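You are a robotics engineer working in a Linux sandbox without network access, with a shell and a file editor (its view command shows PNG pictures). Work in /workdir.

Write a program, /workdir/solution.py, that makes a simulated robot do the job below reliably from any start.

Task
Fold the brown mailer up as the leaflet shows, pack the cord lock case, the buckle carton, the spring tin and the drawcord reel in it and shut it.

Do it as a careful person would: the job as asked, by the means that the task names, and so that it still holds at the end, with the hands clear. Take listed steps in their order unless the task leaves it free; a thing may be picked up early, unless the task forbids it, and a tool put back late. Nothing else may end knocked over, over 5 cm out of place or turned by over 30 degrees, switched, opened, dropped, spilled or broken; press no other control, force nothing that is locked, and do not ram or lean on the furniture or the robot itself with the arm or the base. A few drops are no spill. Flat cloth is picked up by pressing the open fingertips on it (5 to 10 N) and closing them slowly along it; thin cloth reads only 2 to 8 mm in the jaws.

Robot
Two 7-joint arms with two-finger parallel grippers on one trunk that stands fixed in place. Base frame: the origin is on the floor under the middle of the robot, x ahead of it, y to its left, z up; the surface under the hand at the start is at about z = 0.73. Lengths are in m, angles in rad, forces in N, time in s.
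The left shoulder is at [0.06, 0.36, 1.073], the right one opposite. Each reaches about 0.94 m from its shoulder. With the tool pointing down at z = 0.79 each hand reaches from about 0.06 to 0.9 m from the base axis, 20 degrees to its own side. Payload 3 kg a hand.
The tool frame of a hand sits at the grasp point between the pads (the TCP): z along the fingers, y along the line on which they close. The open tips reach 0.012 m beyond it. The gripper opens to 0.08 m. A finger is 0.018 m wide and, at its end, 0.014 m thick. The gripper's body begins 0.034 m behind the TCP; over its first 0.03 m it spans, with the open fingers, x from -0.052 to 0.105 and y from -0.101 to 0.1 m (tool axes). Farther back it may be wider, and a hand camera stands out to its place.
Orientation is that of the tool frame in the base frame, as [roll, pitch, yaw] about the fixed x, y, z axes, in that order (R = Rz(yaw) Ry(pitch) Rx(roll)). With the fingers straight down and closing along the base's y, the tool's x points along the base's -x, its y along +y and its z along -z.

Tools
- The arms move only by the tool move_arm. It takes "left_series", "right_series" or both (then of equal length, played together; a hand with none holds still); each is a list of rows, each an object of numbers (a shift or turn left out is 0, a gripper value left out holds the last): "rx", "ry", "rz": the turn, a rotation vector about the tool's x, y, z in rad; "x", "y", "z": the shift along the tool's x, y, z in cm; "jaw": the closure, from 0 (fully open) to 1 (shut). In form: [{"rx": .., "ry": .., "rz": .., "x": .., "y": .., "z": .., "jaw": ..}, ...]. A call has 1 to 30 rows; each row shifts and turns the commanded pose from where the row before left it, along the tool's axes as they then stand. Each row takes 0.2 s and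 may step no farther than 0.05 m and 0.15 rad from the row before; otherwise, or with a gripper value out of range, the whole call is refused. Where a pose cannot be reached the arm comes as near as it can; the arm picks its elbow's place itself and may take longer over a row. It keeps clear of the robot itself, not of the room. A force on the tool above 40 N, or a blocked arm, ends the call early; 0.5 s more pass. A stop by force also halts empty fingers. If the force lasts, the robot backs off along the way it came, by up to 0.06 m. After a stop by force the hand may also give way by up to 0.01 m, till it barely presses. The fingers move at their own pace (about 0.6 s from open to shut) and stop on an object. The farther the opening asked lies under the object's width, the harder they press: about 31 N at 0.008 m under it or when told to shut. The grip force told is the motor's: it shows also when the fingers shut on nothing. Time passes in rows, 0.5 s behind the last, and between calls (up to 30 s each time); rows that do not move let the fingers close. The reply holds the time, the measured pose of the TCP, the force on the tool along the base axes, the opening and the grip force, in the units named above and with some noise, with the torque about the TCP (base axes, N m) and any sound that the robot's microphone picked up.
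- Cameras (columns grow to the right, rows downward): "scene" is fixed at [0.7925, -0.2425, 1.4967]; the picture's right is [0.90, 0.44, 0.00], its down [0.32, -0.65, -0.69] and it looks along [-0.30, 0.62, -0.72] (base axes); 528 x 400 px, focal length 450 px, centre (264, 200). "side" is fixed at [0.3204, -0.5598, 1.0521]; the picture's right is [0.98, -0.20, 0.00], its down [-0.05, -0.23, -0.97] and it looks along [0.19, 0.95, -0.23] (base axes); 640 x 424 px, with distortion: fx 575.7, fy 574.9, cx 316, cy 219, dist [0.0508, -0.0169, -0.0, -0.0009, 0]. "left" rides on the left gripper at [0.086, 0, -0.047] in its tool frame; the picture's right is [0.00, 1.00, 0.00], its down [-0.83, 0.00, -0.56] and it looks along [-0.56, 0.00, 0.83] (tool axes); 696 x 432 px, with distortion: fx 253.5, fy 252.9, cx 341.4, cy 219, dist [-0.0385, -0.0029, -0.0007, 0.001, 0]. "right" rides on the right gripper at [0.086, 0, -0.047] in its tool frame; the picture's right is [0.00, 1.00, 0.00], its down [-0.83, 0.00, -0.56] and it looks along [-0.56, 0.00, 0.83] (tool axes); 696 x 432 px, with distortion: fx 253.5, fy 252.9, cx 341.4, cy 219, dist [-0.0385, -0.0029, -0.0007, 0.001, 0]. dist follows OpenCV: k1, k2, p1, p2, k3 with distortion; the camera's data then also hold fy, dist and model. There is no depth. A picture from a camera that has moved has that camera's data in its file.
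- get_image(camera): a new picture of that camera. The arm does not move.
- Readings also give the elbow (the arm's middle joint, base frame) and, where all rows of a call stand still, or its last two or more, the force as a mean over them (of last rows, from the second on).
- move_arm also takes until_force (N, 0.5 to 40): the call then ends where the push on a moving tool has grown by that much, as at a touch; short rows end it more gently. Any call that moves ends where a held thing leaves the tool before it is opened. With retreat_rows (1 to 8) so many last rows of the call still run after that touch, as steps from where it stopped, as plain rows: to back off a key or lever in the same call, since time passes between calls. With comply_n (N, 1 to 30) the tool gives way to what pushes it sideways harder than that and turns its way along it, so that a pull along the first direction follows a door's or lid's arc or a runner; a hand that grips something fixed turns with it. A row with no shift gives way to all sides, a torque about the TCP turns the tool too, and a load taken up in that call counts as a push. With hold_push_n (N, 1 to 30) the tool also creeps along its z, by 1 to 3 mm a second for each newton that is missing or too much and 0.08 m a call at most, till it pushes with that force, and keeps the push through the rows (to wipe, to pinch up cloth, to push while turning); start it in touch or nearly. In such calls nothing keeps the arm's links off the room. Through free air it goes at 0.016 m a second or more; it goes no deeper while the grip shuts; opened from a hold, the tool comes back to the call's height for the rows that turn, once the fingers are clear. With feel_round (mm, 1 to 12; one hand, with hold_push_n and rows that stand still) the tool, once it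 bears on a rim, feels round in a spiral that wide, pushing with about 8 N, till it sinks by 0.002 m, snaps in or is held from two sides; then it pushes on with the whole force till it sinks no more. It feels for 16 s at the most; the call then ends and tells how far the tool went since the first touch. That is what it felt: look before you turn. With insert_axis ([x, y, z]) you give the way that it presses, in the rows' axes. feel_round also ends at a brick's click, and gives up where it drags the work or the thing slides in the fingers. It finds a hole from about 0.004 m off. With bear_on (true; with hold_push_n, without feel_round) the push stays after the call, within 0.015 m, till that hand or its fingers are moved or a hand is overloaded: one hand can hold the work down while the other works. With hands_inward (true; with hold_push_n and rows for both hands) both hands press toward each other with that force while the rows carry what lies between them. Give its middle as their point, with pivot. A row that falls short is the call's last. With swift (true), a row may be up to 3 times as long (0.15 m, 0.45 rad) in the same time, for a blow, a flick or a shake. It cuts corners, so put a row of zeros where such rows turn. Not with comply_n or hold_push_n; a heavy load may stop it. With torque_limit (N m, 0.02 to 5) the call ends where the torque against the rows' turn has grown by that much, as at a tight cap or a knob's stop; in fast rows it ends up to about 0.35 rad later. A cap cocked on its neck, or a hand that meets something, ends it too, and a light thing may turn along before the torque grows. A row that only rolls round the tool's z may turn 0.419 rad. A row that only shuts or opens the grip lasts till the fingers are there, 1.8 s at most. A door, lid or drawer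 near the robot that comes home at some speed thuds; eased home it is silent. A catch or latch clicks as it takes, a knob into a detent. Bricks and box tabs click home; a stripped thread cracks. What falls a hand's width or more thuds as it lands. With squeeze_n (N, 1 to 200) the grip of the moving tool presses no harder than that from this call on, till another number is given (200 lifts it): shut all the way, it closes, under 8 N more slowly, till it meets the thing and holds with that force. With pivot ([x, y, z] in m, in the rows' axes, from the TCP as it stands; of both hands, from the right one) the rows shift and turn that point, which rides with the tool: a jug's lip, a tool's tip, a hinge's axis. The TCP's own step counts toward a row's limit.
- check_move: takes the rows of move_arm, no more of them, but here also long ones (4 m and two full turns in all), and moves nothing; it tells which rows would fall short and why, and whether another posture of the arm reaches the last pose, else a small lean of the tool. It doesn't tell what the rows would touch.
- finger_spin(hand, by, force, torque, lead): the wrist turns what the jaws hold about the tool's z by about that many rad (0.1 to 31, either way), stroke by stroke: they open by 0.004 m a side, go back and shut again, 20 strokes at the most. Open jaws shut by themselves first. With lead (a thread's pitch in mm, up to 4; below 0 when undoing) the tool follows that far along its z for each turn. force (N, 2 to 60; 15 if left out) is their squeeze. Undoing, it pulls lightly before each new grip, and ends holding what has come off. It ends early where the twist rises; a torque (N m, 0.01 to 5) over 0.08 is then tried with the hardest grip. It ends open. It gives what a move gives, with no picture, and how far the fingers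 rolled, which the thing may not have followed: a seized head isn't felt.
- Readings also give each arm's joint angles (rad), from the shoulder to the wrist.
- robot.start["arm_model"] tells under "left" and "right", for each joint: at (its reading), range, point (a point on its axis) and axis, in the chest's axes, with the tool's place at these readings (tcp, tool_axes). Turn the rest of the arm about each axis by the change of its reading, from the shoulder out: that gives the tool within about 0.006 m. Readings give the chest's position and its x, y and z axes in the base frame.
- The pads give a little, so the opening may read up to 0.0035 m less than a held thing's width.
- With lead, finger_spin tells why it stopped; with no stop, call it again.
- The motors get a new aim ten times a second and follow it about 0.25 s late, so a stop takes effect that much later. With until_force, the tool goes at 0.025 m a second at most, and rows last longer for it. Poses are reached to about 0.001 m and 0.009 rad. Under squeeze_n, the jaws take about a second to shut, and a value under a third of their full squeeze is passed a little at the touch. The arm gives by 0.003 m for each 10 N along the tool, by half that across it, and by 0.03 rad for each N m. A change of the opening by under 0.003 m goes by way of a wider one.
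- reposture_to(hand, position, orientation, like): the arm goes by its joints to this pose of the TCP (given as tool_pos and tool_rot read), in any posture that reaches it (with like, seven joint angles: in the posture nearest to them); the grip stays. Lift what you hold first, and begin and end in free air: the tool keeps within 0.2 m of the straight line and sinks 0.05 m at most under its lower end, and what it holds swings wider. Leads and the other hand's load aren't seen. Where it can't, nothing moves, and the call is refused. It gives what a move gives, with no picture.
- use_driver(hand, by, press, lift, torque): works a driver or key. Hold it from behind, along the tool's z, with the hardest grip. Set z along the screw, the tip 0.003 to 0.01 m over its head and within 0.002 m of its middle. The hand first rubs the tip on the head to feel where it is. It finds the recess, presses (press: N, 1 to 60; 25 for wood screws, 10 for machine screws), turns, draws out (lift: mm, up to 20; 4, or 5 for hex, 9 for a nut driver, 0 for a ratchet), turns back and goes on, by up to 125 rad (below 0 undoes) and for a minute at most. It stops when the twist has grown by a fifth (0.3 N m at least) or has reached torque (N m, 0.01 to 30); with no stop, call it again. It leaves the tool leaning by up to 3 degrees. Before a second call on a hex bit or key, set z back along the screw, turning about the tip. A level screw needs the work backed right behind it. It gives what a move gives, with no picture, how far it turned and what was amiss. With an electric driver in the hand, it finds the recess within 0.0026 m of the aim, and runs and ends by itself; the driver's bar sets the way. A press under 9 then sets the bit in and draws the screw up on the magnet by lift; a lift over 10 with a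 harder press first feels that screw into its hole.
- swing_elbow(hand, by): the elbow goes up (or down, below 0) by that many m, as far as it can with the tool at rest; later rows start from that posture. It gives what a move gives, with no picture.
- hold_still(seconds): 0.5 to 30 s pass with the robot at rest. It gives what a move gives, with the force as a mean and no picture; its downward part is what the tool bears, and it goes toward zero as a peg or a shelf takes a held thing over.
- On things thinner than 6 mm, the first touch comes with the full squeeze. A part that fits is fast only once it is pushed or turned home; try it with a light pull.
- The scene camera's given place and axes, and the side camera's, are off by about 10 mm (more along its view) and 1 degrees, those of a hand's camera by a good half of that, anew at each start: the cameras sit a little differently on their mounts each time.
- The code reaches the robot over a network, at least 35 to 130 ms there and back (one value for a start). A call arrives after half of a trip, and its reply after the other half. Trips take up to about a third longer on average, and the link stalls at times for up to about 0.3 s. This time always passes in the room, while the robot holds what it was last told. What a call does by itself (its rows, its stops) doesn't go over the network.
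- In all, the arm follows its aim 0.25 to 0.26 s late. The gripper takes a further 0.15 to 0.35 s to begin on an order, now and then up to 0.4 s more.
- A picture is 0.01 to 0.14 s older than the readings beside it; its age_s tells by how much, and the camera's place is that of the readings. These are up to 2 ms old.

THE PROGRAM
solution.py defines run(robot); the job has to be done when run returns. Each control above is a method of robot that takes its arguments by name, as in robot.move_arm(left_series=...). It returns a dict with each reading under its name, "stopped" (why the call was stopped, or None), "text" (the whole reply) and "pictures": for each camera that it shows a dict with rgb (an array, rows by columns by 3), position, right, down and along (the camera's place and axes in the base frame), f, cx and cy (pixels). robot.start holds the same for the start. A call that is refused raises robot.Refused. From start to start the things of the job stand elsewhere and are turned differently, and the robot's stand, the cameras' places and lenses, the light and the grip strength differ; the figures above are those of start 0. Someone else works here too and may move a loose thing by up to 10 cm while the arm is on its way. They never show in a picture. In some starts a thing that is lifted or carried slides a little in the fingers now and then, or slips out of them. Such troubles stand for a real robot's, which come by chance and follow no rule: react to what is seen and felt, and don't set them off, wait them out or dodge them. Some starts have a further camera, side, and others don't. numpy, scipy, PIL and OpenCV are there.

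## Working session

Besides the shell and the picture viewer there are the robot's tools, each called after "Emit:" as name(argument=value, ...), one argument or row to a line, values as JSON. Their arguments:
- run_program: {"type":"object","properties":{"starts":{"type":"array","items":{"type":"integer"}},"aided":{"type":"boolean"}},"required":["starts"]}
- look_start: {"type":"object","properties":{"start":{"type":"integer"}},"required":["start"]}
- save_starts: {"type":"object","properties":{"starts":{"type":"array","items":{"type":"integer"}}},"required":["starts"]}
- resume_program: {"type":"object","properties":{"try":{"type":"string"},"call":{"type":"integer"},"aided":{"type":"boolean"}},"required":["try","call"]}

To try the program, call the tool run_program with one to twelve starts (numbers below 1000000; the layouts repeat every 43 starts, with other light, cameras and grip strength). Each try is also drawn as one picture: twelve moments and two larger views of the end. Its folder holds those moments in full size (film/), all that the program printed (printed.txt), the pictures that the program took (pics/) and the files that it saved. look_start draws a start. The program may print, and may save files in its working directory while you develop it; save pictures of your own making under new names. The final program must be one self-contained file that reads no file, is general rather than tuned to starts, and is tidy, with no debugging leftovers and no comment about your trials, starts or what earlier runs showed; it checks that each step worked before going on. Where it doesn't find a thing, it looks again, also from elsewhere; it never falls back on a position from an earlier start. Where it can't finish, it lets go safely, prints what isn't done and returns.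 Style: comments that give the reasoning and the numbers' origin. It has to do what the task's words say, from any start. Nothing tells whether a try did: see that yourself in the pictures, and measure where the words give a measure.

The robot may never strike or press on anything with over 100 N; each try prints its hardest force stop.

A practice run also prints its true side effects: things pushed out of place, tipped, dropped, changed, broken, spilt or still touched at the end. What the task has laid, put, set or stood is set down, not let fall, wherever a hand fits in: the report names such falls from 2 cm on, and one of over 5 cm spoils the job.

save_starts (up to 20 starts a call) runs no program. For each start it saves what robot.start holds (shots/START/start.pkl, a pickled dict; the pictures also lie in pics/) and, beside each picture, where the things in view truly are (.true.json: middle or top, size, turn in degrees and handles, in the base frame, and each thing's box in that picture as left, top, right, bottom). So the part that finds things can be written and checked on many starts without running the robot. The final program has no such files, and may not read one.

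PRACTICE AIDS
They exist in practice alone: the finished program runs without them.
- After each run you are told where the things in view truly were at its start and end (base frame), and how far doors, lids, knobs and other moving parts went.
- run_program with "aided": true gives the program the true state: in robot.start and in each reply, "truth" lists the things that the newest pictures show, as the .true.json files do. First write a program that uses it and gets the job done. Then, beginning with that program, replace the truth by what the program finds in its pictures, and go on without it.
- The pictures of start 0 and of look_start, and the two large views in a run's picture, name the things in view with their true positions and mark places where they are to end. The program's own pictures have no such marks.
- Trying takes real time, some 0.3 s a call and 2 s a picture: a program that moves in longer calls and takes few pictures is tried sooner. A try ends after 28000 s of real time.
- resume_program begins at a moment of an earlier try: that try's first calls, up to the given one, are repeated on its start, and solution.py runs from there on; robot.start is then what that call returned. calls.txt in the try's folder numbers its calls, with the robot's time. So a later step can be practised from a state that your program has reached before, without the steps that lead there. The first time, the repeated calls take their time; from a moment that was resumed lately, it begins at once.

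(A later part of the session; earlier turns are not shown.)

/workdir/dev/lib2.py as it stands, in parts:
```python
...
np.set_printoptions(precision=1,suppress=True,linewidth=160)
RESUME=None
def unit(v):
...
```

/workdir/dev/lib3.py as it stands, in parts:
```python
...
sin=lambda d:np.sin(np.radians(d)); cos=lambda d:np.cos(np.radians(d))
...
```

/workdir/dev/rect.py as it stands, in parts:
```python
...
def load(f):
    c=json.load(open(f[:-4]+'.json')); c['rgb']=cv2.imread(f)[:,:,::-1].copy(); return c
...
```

Emit:
run_program(
  starts=[0],
  aided=true,
)

```text
start 0: the program ran to its end; ended at 138 s after 54 calls; force stops 1, the hardest at 52 N; side effects: none; picture: runs/028_start0/film.png
truly, at the start (base frame, m): brown mailer middle [0.448, 0.131, 0.731], turned -64.0 degrees; cord lock case middle [0.448, 0.426, 0.741], turned 75.0 degrees; brown mailer inside top [0.451, 0.133, 0.733], turned -64.0 degrees; buckle carton middle [0.6, 0.409, 0.74], turned -19.0 degrees; spring tin middle [0.742, 0.546, 0.74], turned 11.0 degrees; drawcord reel middle [0.36, 0.527, 0.74], turned 147.0 degrees; brown mailer right outer wall middle [0.501, 0.021, 0.731], turned to -0.0 degrees (shut 90.0, open 0.0); brown mailer right wall top middle [0.515, -0.008, 0.731], turned to 0.0 degrees (shut 90.0, open 0.0); brown mailer right front ear middle [0.422, -0.008, 0.731], turned to -0.0 degrees (shut 90.0, open 0.0); brown mailer right back ear middle [0.572, 0.065, 0.731], turned to 0.0 degrees (shut 90.0, open 0.0); brown mailer right inner wall middle [0.529, -0.037, 0.731], turned to 0.0 degrees (shut 90.0, open 0.0); brown mailer front wall middle [0.372, 0.095, 0.731], turned to 0.0 degrees (shut 90.0, open 0.0); brown mailer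 back wall middle [0.524, 0.168, 0.731], turned to -0.0 degrees (shut 90.0, open 0.0); brown mailer right lid wing middle [0.644, 0.112, 0.731], turned to 0.0 degrees (shut 90.0, open 0.0); brown mailer lid middle [0.598, 0.204, 0.731], turned to -0.0 degrees (shut 90.0, open 0.0); liner ring middle [0.475, -0.165, 0.75], turned -90.0 degrees
truly, at the end (base frame, m): brown mailer middle [0.41, 0.099, 0.732], turned -89.0 degrees; cord lock case middle [0.448, 0.426, 0.741], turned 75.0 degrees; brown mailer inside top [0.414, 0.099, 0.733], turned -89.0 degrees; buckle carton middle [0.6, 0.409, 0.74], turned -19.0 degrees; spring tin middle [0.742, 0.546, 0.74], turned 11.0 degrees; drawcord reel middle [0.36, 0.527, 0.74], turned 147.0 degrees; liner ring middle [0.475, -0.165, 0.75], turned -90.0 degrees; brown mailer right inner wall middle [0.414, -0.088, 0.732], turned to -0.0 degrees (shut 90.0, open 0.0); brown mailer right front ear middle [0.349, -0.017, 0.758], turned to -0.0 degrees (shut 90.0, open 0.0); brown mailer right wall top middle [0.414, -0.056, 0.732], turned to -0.0 degrees (shut 90.0, open 0.0); rotor nut middle [0.395, -0.265, 0.741], turned -90.0 degrees; brown mailer right outer wall middle [0.413, -0.024, 0.732], turned to 0.0 degrees (shut 90.0, open 0.0); brown mailer lid middle [0.577, 0.103, 0.732], turned to 0.0 degrees (shut 90.0, open 0.0); brown mailer right lid wing middle [0.58, 0.0, 0.732], turned to 0.1 degrees (shut 90.0, open 0.0); brown mailer back wall middle [0.494, 0.101, 0.732], turned to -0.1 degrees (shut 90.0, open 0.0); brown mailer tuck flap middle [0.656, 0.105, 0.732], turned to 0.2 degrees (shut 90.0, open 0.0)
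truly, parts that move: brown mailer right outer wall turns from 90 (shut) to 0 (open) degrees: -0 at the start, -0 to 0.1 on the way, 0 at the end; brown mailer right wall top turns from 90 (shut) to 0 (open) degrees: 0 at the start, 0 to 0 on the way, -0 at the end; brown mailer right front ear turns from 90 (shut) to 0 (open) degrees: -0 at the start, -0 to -0 on the way, -0 at the end; brown mailer right back ear turns from 90 (shut) to 0 (open) degrees: 0 at the start, 0 to 0.1 on the way, 0.1 at the end; brown mailer right inner wall turns from 90 (shut) to 0 (open) degrees: 0 at the start, 0 to 0 on the way, -0 at the end; brown mailer front wall turns from 90 (shut) to 0 (open) degrees: 0 at the start, 0 to 124.6 on the way, 73.3 at the end; brown mailer back wall turns from 90 (shut) to 0 (open) degrees: -0 at the start, -0.1 to 0.4 on the way, -0.1 at the end; brown mailer right lid wing turns from 90 (shut) to 0 (open) degrees: 0 at the start, 0 to 0.1 on the way, 0.1 at the end
8] e [-1.  -1.  -0.2] F [-0.1  0.3 -1.1] T [3 0 3] w 29.8 | F=74 M(-2,2,2) y-90 t0
[35] === stage 3 back t=87
[36] NOTE ['left hand out of reach, approached as far as the arm can: row 3 (row 3: joint 5, 6 at its end (1 is at the shoulder); short by 0.046 m and 0.087 rad)']
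[36] OFF l [-38 -28 162] e [ -38.1 -227.9   12.4] F [-0.5  0.6  0.2] T [3 0 3] w 29.8 | F=74 M(0,0,2) y-90 t0
[36] OFF r [244  13 171] e [ 58.5  13.1 140.6] F [0.9 0.2 0.7] T [ 0 -1 -4] w 80.0 | F=74 M(0,0,2) y-90 t0
[37] hold r [240  20 151] e [ 54.6  20.1 142.8] F [ 0.3  0.2 -0.7] T [-2 -1  0] w 80.0 | F=74 M(0,0,2) y-90 t0
[38] NOTE ['left hand out of reach, approached as far as the arm can: row 1 (row 1: joint 5, 6 at its end (1 is at the shoulder); short by 0.01 m and 0.035 rad)']
[38] OFF l [-19 -37 141] e [ -74.2 -332.3  125.4] F [ 0.1 -0.1  0.2] T [ 1 -4 -1] w 29.8 | F=74 M(0,0,2) y-90 t0
[39] table l [-18 -37 133] e [ -72.7 -329.8  126. ] F [-0.  -0.8  0.4] T [0 0 0] w 29.8 | F=74 M(0,0,2) y-90 t0
[40] in l [-27 -36 130] e [ -82.4 -319.6  122.9] F [-0.3  0.5  0.4] T [-3  1  3] w 29.8 | F=74 M(0,0,2) y-90 t0
[41] NOTE ['left hand out of reach, approached as far as the arm can: row 8 (row 8: joint 5, 6 at its end (1 is at the shoulder); short by 0.004 m and 0.035 rad)']
[41] 10 l [-38 -38 137] e [ -92.6 -312.8  103.2] F [0.7 0.2 0.8] T [0 3 3] w 29.8 | F=74 M(0,0,2) y-90 t0
[42] NOTE ['left hand out of reach, approached as far as the arm can: row 4 (row 4: joint 5, 6 at its end (1 is at the shoulder); short by 0.01 m and 0.017 rad)']
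[42] 45 l [-59 -41 158] e [-113.9 -254.2   12.9] F [-1.   0.2  0.3] T [1 0 2] w 29.8 | F=74 M(0,0,2) y-90 t0
[43] 90 l [-201  -36  122] e [-256.2 -105.8  -58.3] F [ 0.8 -0.2  0.5] T [-1 -3 -3] w 29.8 |  M(0,0,2) y-90 t0
[45] 124 l [-203  -20   18] e [-257.9  -39.8  -61.5] F [-10.8  -1.2  27. ] T [-60  -6 -19] w 29.5 |  M(6,-0,2) y-90 t0
[46] STOP stopped in row 2 (left hand): the force on the tool passed its limit at 52 N (the readings are from after the stop); the commanded pose is now the measured one
[46] 132 l [-203  -21   18] e [0. 0. 0.] F [-3.3  1.1  5.5] T [-10   0  -7] w 29.9 |  M(6,-1,2) y-90 t0
[48] 138 l [56 11 58] e [ 0.6  0.9 -0.7] F [ 0.5  0.4 -0.1] T [-2  1  0] w 30.0 | F=73 M(23,8,2) y-89 t0
[51] free l [ 55 137 171] e [-0.3 -0.4 -0.5] F [ 0.2 -0.3 -0.3] T [1 0 1] w 30.0 |  M(23,8,2) y-89 t0
[53] off r [258  -6 247] e [ 73.   -5.9 138.7] F [-0.  -0.1 -0.5] T [-1  0  3] w 80.0 |  M(23,8,2) y-89 t0
[54] === end t=138  M(23,8,2) y-89 t0
```

```bash
cd /workdir; head -c 3500 runs/028_start0/printed.txt; ls runs/028_start0/pics; python3 - <<'E'
import pickle
s=pickle.load(open('shots/0/start.pkl','rb'))
import json
print(json.dumps(s['arm_model'])[:3000])
print(s.keys())
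E
```

```text
[0] === stage 0 survey t=0
[10] === stage 1 front t=20
[14] hold l [-26  69  18] e [-0.8 -0.6  7.7] F [-2.8 -3.5 22.1] T [-13   4  -2] w 79.8 |  M(0,0,1) y-64 t0
[16] in r [  35 -124   13] e [ 0.1 -3.3  0. ] F [ 0.4 -4.9  1.4] T [-5  3  4] w 0.0 |  M(0,0,1) y-64 t0
[18] wriggle r [  36 -121   16] e [ 1.5 -5.2 -1.8] F [  2.9 -10.5  -1.7] T [-7  0 -8] w 0.0 | F=11 M(0,3,2) y-63 t0
[19] 105 r [ 35 -61  54] e [ 0.4 -2.7  0.3] F [-0.2 -4.3  0.2] T [-4  3  3] w 0.0 | F=98 M(0,3,1) y-63 t0
[21] free r [  35 -114   30] e [ 0.2 -2.5 -1.2] F [ 0.1  0.5 -0.6] T [ 1  2 -2] w 0.0 | F=54 M(0,3,1) y-63 t0
[23] === stage 2 carry t=54
[26] pinch l [-35 -78  44] e [ 0.1 -0.3  0.3] F [0.9 0.1 3.9] T [13  2 -5] w 2.7 | F=61 M(0,0,2) y-63 t0
[27] 125 l [-35 -28  42] e [-0.   0.5  1.4] F [-0.   0.6  1.3] T [13 10 -2] w 2.7 | F=125 M(-1,0,2) y-63 t0
[29] 64 l [-35 -78  46] e [-0.  -1.   1.6] F [-2.  -0.4  8.1] T [ 8 -4 -4] w 2.7 | F=64 M(-2,0,2) y-63 t0
[30] up l [-34 -77 114] e [ 0.7 -0.5 -1.1] F [ 0.8 -0.1 -0.9] T [ 0 -3 -5] w 2.7 | F=52 M(-1,-0,57) y-63 t12
[31] over l [-36 -76 114] e [-0.7  0.8 -0.2] F [-0.3 -0.6 -0.2] T [-6  5  1] w 2.7 | F=51 M(-2,0,57) y-90 t13
[33] down l [-35 -67  49] e [-0.3  1.1  1.6] F [ 1.8 -0.8  8. ] T [6 8 1] w 2.7 | F=75 M(-2,2,2) y-90 t0
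[34] open l [-36 -67  49] e [-0.7  1.   1.6] F [-0.4 -0.5 -0.1] T [ 0 -4 -5] w 29.8 | F=74 M(-2,2,2) y-90 t0
[35] free l [-36 -82  98] e [-1.  -1.  -0.2] F [-0.1  0.3 -1.1] T [3 0 3] w 29.8 | F=74 M(-2,2,2) y-90 t0
[35] === stage 3 back t=87
[36] NOTE ['left hand out of reach, approached as far as the arm can: row 3 (row 3: joint 5, 6 at its end (1 is at the shoulder); short by 0.046 m and 0.087 rad)']
[36] OFF l [-38 -28 162] e [ -38.1 -227.9   12.4] F [-0.5  0.6  0.2] T [3 0 3] w 29.8 | F=74 M(0,0,2) y-90 t0
[36] OFF r [244  13 171] e [ 58.5  13.1 140.6] F [0.9 0.2 0.7] T [ 0 -1 -4] w 80.0 | F=74 M(0,0,2) y-90 t0
[37] hold r [240  20 151] e [ 54.6  20.1 142.8] F [ 0.3  0.2 -0.7] T [-2 -1  0] w 80.0 | F=74 M(0,0,2) y-90 t0
[38] NOTE ['left hand out of reach, approached as far as the arm can: row 1 (row 1: joint 5, 6 at its end (1 is at the shoulder); short by 0.01 m and 0.035 rad)']
[38] OFF l [-19 -37 141] e [ -74.2 -332.3  125.4] F [ 0.1 -0.1  0.2] T [ 1 -4 -1] w 29.8 | F=74 M(0,0,2) y-90 t0
[39] table l [-18 -37 133] e [ -72.7 -329.8  126. ] F [-0.  -0.8  0.4] T [0 0 0] w 29.8 | F=74 M(0,0,2) y-90 t0
[40] in l [-27 -36 130] e [ -82.4 -319.6  122.9] F [-0.3  0.5  0.4] T [-3  1  3] w 29.8 | F=74 M(0,0,2) y-90 t0
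[41] NOTE ['left hand out of reach, approached as far as the arm can: row 8 (row 8: joint 5, 6 at its end (1 is at the shoulder); short by 0.004 m and 0.035 rad)']
[41] 10 l [-38 -38 137] e [ -92.6 -312.8  103.2] F [0.7 0.2 0.8] T [0 3 3] w 29.8 | F=74 M(0,0,2) y-90 t0
[42] NOTE ['left hand out of reach, approached as far as the arm can: row 4 (row 4: joint 5, 6 at its end (1 is at the shoulder); short by 0.01 m and 0.017 rad)']
[42] 45 l [-59 -41 158] e [-113.9 -254.2   12.9] F [-1.   0.2  0.3] T [1 0 2] w 29.8 | F=74 M(0,0,2) y-90 t0
[43] 90 l [-201  -36  122] e [-256.2 -105.8  -58.3] F [ 0.8 -0.2  0.5] T [-1 -3 -3] w 29.8 |  M(0,0,2) y-90 t0
[45] 124 l [-203  -20   18] e [-257.9  -39.8  -61.5] F [-10.8  -1.2  27. ] T [-60  -6 -19] w 29.5 |  M(6,-0,2) y-90 t0
[46] STOP stopped in row 2 (left hand): the force on the tool passed its limit at 52 N (the readings are from after the stop); the commanded pose is now the measured one
[46] 132 l [-203  -21   18] e [0. 0. 0.] F [-3.3  1.1  000_left.json
000_left.png
000_right.json
000_right.png
000_scene.json
000_scene.png
000_side.json
000_side.png
002_side.json
002_side.png
005_side.json
005_side.png
007_side.json
007_side.png
011_side.json
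011_side.png
059_side.json
059_side.png
066_side.json
066_side.png
072_side.json
072_side.png
{"left": {"at": [-0.50859, -0.5058, 0.00192, 2.60037, 0.00105, 1.0472, -0.50754], "range": [[-2.86234, 2.86234], [-1.72788, 1.72788], [-2.86234, 2.86234], [0.10472, 3.03687], [-2.86234, 2.86234], [-0.57596, 3.12414], [-3.64774, 2.07694]], "point": [[0.06, 0.36, 0.0], [0.06, 0.36, 0.0], [-0.0737, 0.2855, 0.2764], [-0.0106, 0.3205, 0.3164], [0.3161, 0.502, 0.1958], [0.3161, 0.502, 0.1958], [0.393, 0.5448, 0.0888]], "axis": [[0.0, 0.0, -1.0], [-0.4869, 0.8735, 0.0], [0.4232, 0.2359, -0.8748], [-0.4855, 0.8742, 0.0009], [-0.7568, -0.4208, 0.5001], [-0.4859, 0.874, 0.0], [0.0001, 0.0, 1.0]], "slides": [false, false, false, false, false, false, false], "tcp": [0.393, 0.5448, -0.0112], "tool_axes": [[-1.0, 0.0001, 0.0001], [0.0001, 1.0, 0.0], [-0.0001, 0.0, -1.0]]}, "right": {"at": [0.69377, 0.19879, 0.08378, 1.99997, -0.02042, 0.94352, 0.78784], "range": [[-2.86234, 2.86234], [-1.72788, 1.72788], [-2.86234, 2.86234], [0.10472, 3.03687], [-2.86234, 2.86234], [-0.57596, 3.12414], [-3.64774, 2.07694]], "point": [[0.06, -0.36, 0.0], [0.06, -0.36, 0.0], [0.108, -0.3201, 0.3098], [0.1655, -0.2633, 0.2935], [0.4202, -0.0098, 0.135], [0.4202, -0.0098, 0.135], [0.4823, 0.0526, 0.028]], "axis": [[0.0, 0.0, 1.0], [-0.6394, 0.7689, 0.0], [0.1518, 0.1263, 0.9803], [-0.7002, 0.7137, 0.0165], [0.5712, 0.5739, -0.5869], [-0.7088, 0.7054, 0.0], [0.0, 0.0001, -1.0]], "slides": [false, false, false, false, false, false, false], "tcp": [0.4823, 0.0526, -0.072], "tool_axes": [[-1.0, 0.0, 0.0], [0.0, 1.0, 0.0001], [0.0, 0.0001, -1.0]]}}
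dict_keys(['stopped', 'text', 'clock', 'left_tool_pos', 'left_tool_rot', 'left_ft_force', 'left_ft_torque', 'left_width', 'left_finger_force', 'left_joint angles', 'left_elbow', 'right_tool_pos', 'right_tool_rot', 'right_ft_force', 'right_ft_torque', 'right_width', 'right_finger_force', 'right_joint angles', 'right_elbow', 'chest position', 'chest axes', 'pictures', 'arm_model'])
```

View /workdir/runs/028_start0/film.png

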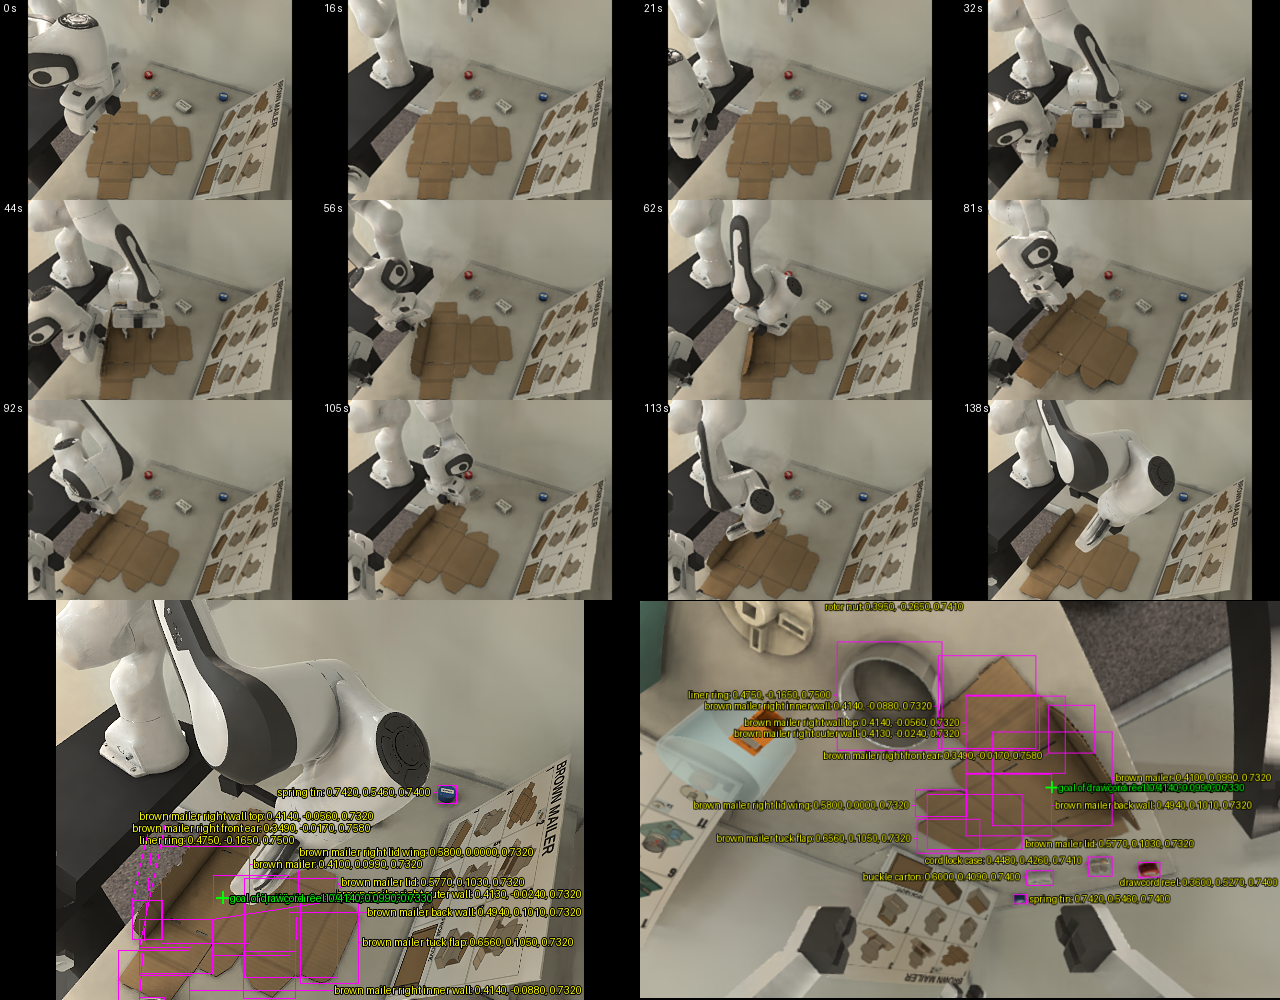

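```bash
cd /workdir; cat dev/mont.py; ls runs/028_start0; head -c 1500 runs/028_start0/calls.txt; python3 dev/mont.py /tmp/m.png 2 1 0 runs/028_start0/pics/0{02,05,07,11}_side.png
```

```text
import sys,cv2,numpy as np
# usage: mont.py out cols scale rot files...
out,cols,scale,rt=sys.argv[1],int(sys.argv[2]),float(sys.argv[3]),int(sys.argv[4]); fs=sys.argv[5:]
ims=[]
for f in fs:
    i=cv2.imread(f)
    if rt and ('left' in f or 'right' in f): i=i[::-1,::-1].copy()
    i=cv2.resize(i,None,fx=scale,fy=scale,interpolation=cv2.INTER_CUBIC if scale>1 else cv2.INTER_AREA)
    cv2.putText(i,f.split('/')[-1][:-4],(3,14),0,0.5,(0,255,255),1)
    ims.append(i)
H=max(i.shape[0] for i in ims);W=max(i.shape[1] for i in ims)
rows=(len(ims)+cols-1)//cols
M=np.zeros((rows*H,cols*W,3),np.uint8)
for k,i in enumerate(ims): M[k//cols*H:k//cols*H+i.shape[0],k%cols*W:k%cols*W+i.shape[1]]=i
cv2.imwrite(out,M)
calls.txt
film
film.png
pics
printed.txt
solution.py
1 2.8 s move_arm
2 2.9 s get_image
3 6.4 s move_arm
4 6.5 s get_image
5 9.3 s move_arm
6 9.3 s get_image
7 15.9 s move_arm
8 17.1 s move_arm
9 17.2 s get_image
10 20.0 s move_arm
11 21.4 s move_arm
12 25.3 s move_arm
13 26.6 s move_arm
14 28.2 s move_arm
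15 29.6 s move_arm
16 31.9 s move_arm
17 38.5 s move_arm
18 39.3 s move_arm
19 43.9 s move_arm
20 47.5 s hold_still
21 49.2 s move_arm
22 51.7 s move_arm
23 53.9 s move_arm
24 56.3 s move_arm
25 57.6 s move_arm
26 59.0 s move_arm
27 62.0 s move_arm
28 74.6 s hold_still
29 77.0 s move_arm
30 78.6 s move_arm
31 81.0 s move_arm
32 82.8 s move_arm
33 83.7 s move_arm
34 85.8 s move_arm
35 86.7 s move_arm
36 89.2 s move_arm
37 90.9 s move_arm
38 92.0 s move_arm
39 93.3 s move_arm
40 94.9 s move_arm
41 97.1 s move_arm
42 98.5 s move_arm
43 101.7 s move_arm
44 101.8 s get_image
45 104.8 s move_arm
46 105.7 s move_arm
47 112.8 s move_arm
48 116.4 s move_arm
49 116.5 s get_image
50 132.0 s hold_still
51 135.6 s move_arm
52 136.8 s move_arm
53 138.2 s move_arm
54 138.3 s get_image
```

View /tmp/m.png

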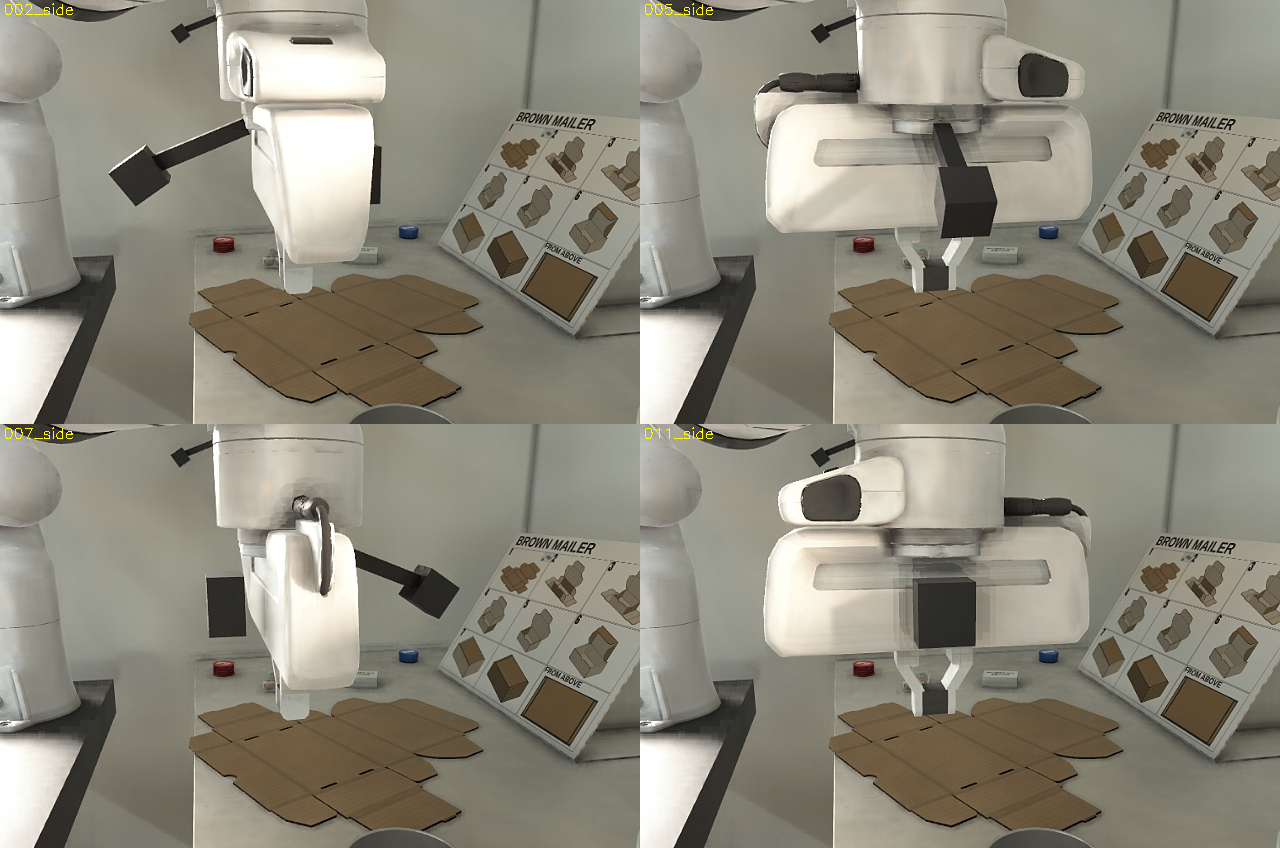

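```bash
cd /workdir; cat > dev/kin.py <<'E'
import numpy as np,pickle
from scipy.spatial.transform import Rotation as Rot
def rod(a,t):
    K=np.array([[0,-a[2],a[1]],[a[2],0,-a[0]],[-a[1],a[0],0]]); return np.eye(3)+np.sin(t)*K+(1-np.cos(t))*K@K
class Arm:
    def __init__(s,m,chest):
        s.at=np.array(m['at']); s.rng=np.array(m['range']); s.pt=np.array(m['point'])+chest
        s.ax=np.array(m['axis']); s.ax/=np.linalg.norm(s.ax,axis=1)[:,None]
        s.tcp=np.array(m['tcp'])+chest; s.R0=np.array(m['tool_axes']).T
    def fk(s,q):
        R=np.eye(3); t=np.zeros(3); P=[]; A=[]
        for i in range(7):
            P.append(R@s.pt[i]+t); A.append(R@s.ax[i])
            r=rod(s.ax[i],q[i]-s.at[i]); t=t+R@(s.pt[i]-r@s.pt[i]); R=R@r
        return R@s.tcp+t,R@s.R0,np.array(P),np.array(A)
    def jac(s,q):
        p,R,P,A=s.fk(q); return p,R,np.vstack([np.cross(A,p-P).T,A.T])
def arms(st): return {h:Arm(st['arm_model'][h],np.array(st['chest position'])) for h in('left','right')}
E
python3 - <<'E'
import sys; sys.path.insert(0,'dev')
from kin import *
np.set_printoptions(precision=2,suppress=True,linewidth=170)
f=open('runs/027_start0/tape.pkl','rb'); L=[]
while True:
    try: L.append(pickle.load(f))
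    except EOFError: break
A=arms(L[0])
for h in('left','right'):
    last=None
    for i,r in enumerate(L):
        if h+'_joint angles' not in r: continue
        q=np.array(r[h+'_joint angles'])
        if last is not None and np.abs(q-last).max()<0.15: continue
        p,R,J=A[h].jac(q); n=np.linalg.svd(J)[2][-1]; n*=np.sign(n[2])
        print(h[0],i,q,'p',p,'z',R[:,2],'null',n,'err',round(np.linalg.norm(p-r[h+'_tool_pos'])*1000,1)); last=q
print(L[5]['text'])
E
```

```text
l 0 [-0.51 -0.51  0.    2.6   0.    1.05 -0.51] p [0.39 0.54 1.06] z [ 0. -0. -1.] null [-0.65 -0.    0.61 -0.    0.34  0.   -0.29] err 0.6
l 2 [ 0.64  0.4  -0.27  2.47  1.95  0.52 -2.59] p [0.48 0.19 0.78] z [ 0.25 -0.51 -0.82] null [-0.69 -0.07  0.67 -0.03 -0.03 -0.23 -0.13] err 0.6
l 31 [ 1.03  0.21 -0.61  2.48  0.26  0.49 -0.92] p [0.5  0.18 0.86] z [ 0.  0. -1.] null [-0.66 -0.1   0.62  0.02 -0.34 -0.04  0.24] err 0.4
l 32 [ 2.19  0.76 -1.12  2.79 -0.44  0.02  0.53] p [0.35 0.12 0.78] z [ 0.56  0.28 -0.78] null [ 0.09  0.08  0.1   0.06  0.78 -0.06 -0.59] err 0.1
l 35 [-0.2   0.57  0.52  2.32  0.29  0.87 -1.02] p [0.41 0.15 0.77] z [-0.59 -0.3  -0.75] null [-0.59  0.18  0.53  0.03 -0.46 -0.1   0.33] err 0.7
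l 36 [ 1.3   0.36 -0.68  2.73 -0.71  0.02  0.28] p [0.37 0.13 0.78] z [ 0.23  0.12 -0.97] null [-0.34 -0.06  0.2  -0.09 -0.72  0.1   0.55] err 0.2
l 38 [ 1.38  0.12 -0.75  2.78 -0.78  0.22  0.3 ] p [0.36 0.13 0.83] z [ 0.23  0.11 -0.97] null [-0.69 -0.06  0.64 -0.03 -0.25  0.07  0.18] err 0.6
l 39 [ 1.13  0.24 -0.32  2.76  0.45  0.18 -2.3 ] p [0.35 0.12 0.79] z [-0. -0. -1.] null [-0.57 -0.06  0.45  0.04 -0.55 -0.07  0.4 ] err 0.5
l 43 [ 1.42  0.41 -0.66  2.75  0.21 -0.01 -2.07] p [0.4  0.14 0.78] z [ 0.23  0.11 -0.97] null [ 0.13  0.05  0.05 -0.03  0.78  0.02 -0.6 ] err 0.6
l 46 [ 1.26  0.47 -0.55  2.7   0.19 -0.07 -2.08] p [0.41 0.15 0.76] z [ 0.24  0.12 -0.96] null [ 0.06  0.03  0.12 -0.03  0.78  0.01 -0.61] err 0.6
r 0 [ 0.69  0.2   0.08  2.   -0.02  0.94  0.79] p [0.48 0.05 1.  ] z [-0. -0. -1.] null [-0.68  0.01  0.71 -0.   -0.17  0.    0.12] err 0.5
r 1 [ 0.65 -0.16  0.07  2.52  0.02  0.78  0.25] p [ 0.4  -0.06  0.98] z [ 0.    0.01 -1.  ] null [-0.69 -0.01  0.69 -0.    0.16  0.   -0.12] err 0.7
r 3 [ 0.77  0.26  0.17  2.44 -0.1   0.45  0.57] p [0.34 0.04 0.84] z [ 0. -0. -1.] null [-0.66  0.03  0.61 -0.01 -0.36  0.02  0.26] err 0.4
r 6 [ 0.87  0.48  0.06  2.4  -0.18  0.24  0.79] p [0.35 0.04 0.76] z [ 0.03  0.01 -1.  ] null [-0.47  0.02  0.36 -0.02 -0.65  0.04  0.48] err 0.5
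r 9 [ 1.44  0.66 -0.39  2.5   0.1  -0.32  0.52] p [0.36 0.04 0.74] z [ 0.37  0.19 -0.91] null [-0.19 -0.04  0.32 -0.02  0.67 -0.01 -0.64] err 0.9
r 12 [ 1.41  0.6  -0.43  2.4   0.13 -0.17  0.51] p [0.4  0.07 0.78] z [ 0.38  0.18 -0.91] null [-0.03 -0.    0.17 -0.02  0.74  0.   -0.65] err 0.7
r 30 [ 2.79  0.2  -1.88  2.82  0.92 -0.01 -0.44] p [ 0.4  -0.1   0.91] z [ 0.38  0.19 -0.91] null [-0.34  0.1   0.44 -0.1   0.64  0.1  -0.5 ] err 0.7
r 40 [ 2.85 -1.4  -2.05  1.71 -0.83  0.68 -1.1 ] p [0.54 0.11 0.77] z [-0.26  0.51 -0.82] null [-0.21 -0.42  0.34 -0.07 -0.68  0.31  0.32] err 1.3
r 44 [ 2.44 -1.31 -1.81  1.76 -0.74  1.05 -1.29] p [ 0.63 -0.07  0.89] z [-0.26  0.51 -0.82] null [-0.12 -0.52  0.35 -0.06 -0.62  0.32  0.31] err 0.7
clock: 9.6
left_tool_pos: [0.4989, 0.185, 0.7475]
left_tool_rot: [-3.142, 0.609, 2.025]
left_ft_force: [-4.8, 2.3, 20.0]
left_ft_torque: [0.02, 0.11, -0.01]
left_width: 0.0798
left_finger_force: 0.0
left_joint angles: [0.597, 0.513, -0.229, 2.381, 2.005, 0.541, -2.634]
left_elbow: [0.2565, 0.2466, 1.3092]
right_tool_pos: [0.3409, 0.0389, 0.8415]
right_tool_rot: [3.14, 0.002, -2.684]
right_ft_force: [0.2, -0.3, -0.2]
right_ft_torque: [-0.03, -0.03, 0.0]
right_width: 0.0
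right_finger_force: 21.7
right_joint angles: [0.77, 0.257, 0.175, 2.44, -0.099, 0.449, 0.572]
right_elbow: [0.1646, -0.2398, 1.3569]
left joints allow a turn about the tool's z of: [1.047, -6.109]
chest position: [-0.0005, -0.0003, 1.073]
chest axes: [[1.0, 0.0, 0.0004], [0.0, 1.0, 0.0001], [-0.0004, -0.0001, 1.0]]
```

```bash
cd /workdir; grep -l "^RESUME=None" runs/*/solution.py; ls runs/*/tape.pkl; cat > dev/rowsof.py <<'E'
import pickle,sys,os,io,contextlib,numpy as np
def tape(run):
    f=open(f'/workdir/runs/{run}/tape.pkl','rb'); L=[]
    while True:
        try: L.append(pickle.load(f))
        except EOFError: return L
def calls(run):
    L=tape(run); out=[]
    class R:
        class Refused(Exception): pass
        start=L[0]
        def __getattr__(s,n):
            def c(**kw):
                out.append((n,kw,L[len(out)+1])); return L[len(out)]
            return c
    import re
    src=re.sub(r'(?m)^RESUME=.*','RESUME=None',open(f'/workdir/runs/{run}/solution.py').read())
    g={}; os.chdir('/tmp')
    with contextlib.redirect_stdout(io.StringIO()):
        exec(src,g)
        try: g['run'](R())
        except IndexError: pass
    return L[0],out
E
cat > /tmp/t.py <<'E'
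import sys; sys.path.insert(0,'/workdir/dev')
from kin import *; from rowsof import *
np.set_printoptions(precision=2,suppress=True,linewidth=170)
st,C=calls('027_start0'); A=arms(st)
def step(a,q,p,R,lam):
    for it in range(30):
        pp,RR,J=a.jac(q); e=np.r_[p-pp,Rot.from_matrix(R@RR.T).as_rotvec()]
        if np.abs(e).max()<1e-4: break
        q=np.clip(q+J.T@np.linalg.solve(J@J.T+lam**2*np.eye(6),e),*a.rng.T)
    return q
for h in('left','right'):
    prev=st; a=A[h]
    for k,(n,kw,r) in enumerate(C):
        if n=='move_arm' and h+'_series' in kw:
            q=np.array(prev[h+'_joint angles']); p,R,_,_=a.fk(q); q0=q
            for row in kw[h+'_series']:
                p=p+R@np.array([row.get(c,0) for c in'xyz'])/100; R=R@Rot.from_rotvec([row.get('r'+c,0) for c in'xyz']).as_matrix()
                q=step(a,q,p,R,0.05)
            qt=np.array(r[h+'_joint angles']); nn=np.linalg.svd(a.jac(qt)[2])[2][-1]; nn*=np.sign(nn[2])
            if np.abs(qt-q0).max()>0.1 or np.abs(qt-q).max()>0.03: print(h[0],k+1,len(kw[h+'_series']),qt,'d',qt-q,'n',round(float(nn@(qt-q)),2), 'dt',round(r['clock']-prev['clock'],1))
        if h+'_joint angles' in r: prev=r
E
python3 /tmp/t.py
```

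```text
runs/020_start0/solution.py
runs/022_start0/solution.py
runs/023_start0/solution.py
runs/024_start0/solution.py
runs/026_start0/solution.py
runs/020_start0/tape.pkl
runs/021_start0/tape.pkl
runs/022_start0/tape.pkl
runs/023_start0/tape.pkl
runs/024_start0/tape.pkl
runs/025_start0/tape.pkl
runs/026_start0/tape.pkl
runs/027_start0/tape.pkl
l 2 13 [ 0.6  0.4 -0.3  2.5  2.   0.5 -2.6] d [-0.  0.  0. -0.  0. -0. -0.] n 0.0 dt 3.2
l 4 5 [ 0.6  0.5 -0.2  2.4  2.   0.5 -2.6] d [-0. -0.  0.  0. -0. -0. -0.] n 0.05 dt 1.6
l 31 7 [ 1.   0.2 -0.6  2.5  0.3  0.5 -0.9] d [ 0.  0.  0. -0.  0. -0. -0.] n -0.02 dt 2.0
l 32 6 [ 2.2  0.8 -1.1  2.8 -0.4  0.   0.5] d [-0.  -0.  -0.  -0.  -0.1 -0.   0.1] n -0.09 dt 1.9
l 35 19 [-0.2  0.6  0.5  2.3  0.3  0.9 -1. ] d [ 0.  -0.1 -0.   0.   0.  -0.1 -0. ] n -0.05 dt 4.3
l 36 12 [ 1.3  0.4 -0.7  2.7 -0.7  0.   0.3] d [-0. -0.  0.  0. -0.  0. -0.] n 0.01 dt 3.0
l 38 2 [ 1.4  0.1 -0.7  2.8 -0.8  0.2  0.3] d [-0.  0.  0.  0. -0. -0.  0.] n 0.01 dt 1.0
l 39 14 [ 1.1  0.2 -0.3  2.8  0.5  0.2 -2.3] d [-0. -0.  0. -0. -0.  0.  0.] n 0.08 dt 3.4
l 43 16 [ 1.4  0.4 -0.7  2.7  0.2 -0.  -2.1] d [ 0. -0. -0.  0. -0.  0.  0.] n -0.05 dt 3.7
l 46 8 [ 1.3  0.5 -0.5  2.7  0.2 -0.1 -2.1] d [ 0. -0. -0.  0.  0.  0.  0.] n -0.01 dt 2.1
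l 47 8 [ 1.3  0.5 -0.6  2.7  0.2 -0.1 -2.1] d [ 0.1 -0.  -0.1  0.  -0.   0.   0. ] n -0.01 dt 1.7
l 48 24 [ 1.2  0.5 -0.5  2.7  0.2 -0.1 -2.1] d [-0.4  0.1  0.2 -0.1 -0.  -0.1 -0.1] n 0.04 dt 1.5
r 1 4 [ 0.6 -0.2  0.1  2.5  0.   0.8  0.2] d [-0. -0.  0.  0.  0. -0. -0.] n 0.0 dt 1.4
r 3 5 [ 0.8  0.3  0.2  2.4 -0.1  0.5  0.6] d [-0.  0.  0. -0. -0.  0.  0.] n 0.01 dt 1.6
r 6 3 [ 0.9  0.5  0.1  2.4 -0.2  0.2  0.8] d [-0. -0. -0. -0.  0.  0. -0.] n -0.0 dt 1.1
r 9 30 [ 1.4  0.7 -0.4  2.5  0.1 -0.3  0.5] d [-0.  0.  0.  0.  0. -0. -0.] n 0.04 dt 6.6
r 11 30 [ 1.4  0.6 -0.4  2.4  0.1 -0.2  0.5] d [ 0.  0. -0. -0.  0. -0. -0.] n 0.01 dt 6.6
r 14 9 [ 1.4  0.6 -0.4  2.4  0.1 -0.2  0.5] d [-0. -0. -0. -0.  0.  0. -0.] n 0.01 dt 2.3
r 16 7 [ 1.5  0.6 -0.4  2.5  0.2 -0.3  0.5] d [-0.  0.  0. -0.  0. -0. -0.] n 0.01 dt 2.0
r 17 9 [ 1.4  0.6 -0.4  2.4  0.1 -0.2  0.5] d [-0. -0.  0. -0.  0.  0. -0.] n 0.01 dt 2.2
r 30 7 [ 2.8  0.2 -1.9  2.8  0.9 -0.  -0.4] d [-0.   0.   0.1 -0.   0.1  0.  -0.1] n 0.14 dt 2.5
r 40 16 [ 2.9 -1.4 -2.1  1.7 -0.8  0.7 -1.1] d [-0.  -0.1  0.  -0.  -0.1  0.   0. ] n 0.12 dt 3.9
r 44 7 [ 2.4 -1.3 -1.8  1.8 -0.7  1.1 -1.3] d [ 0. -0. -0. -0. -0.  0. -0.] n 0.01 dt 2.8
```

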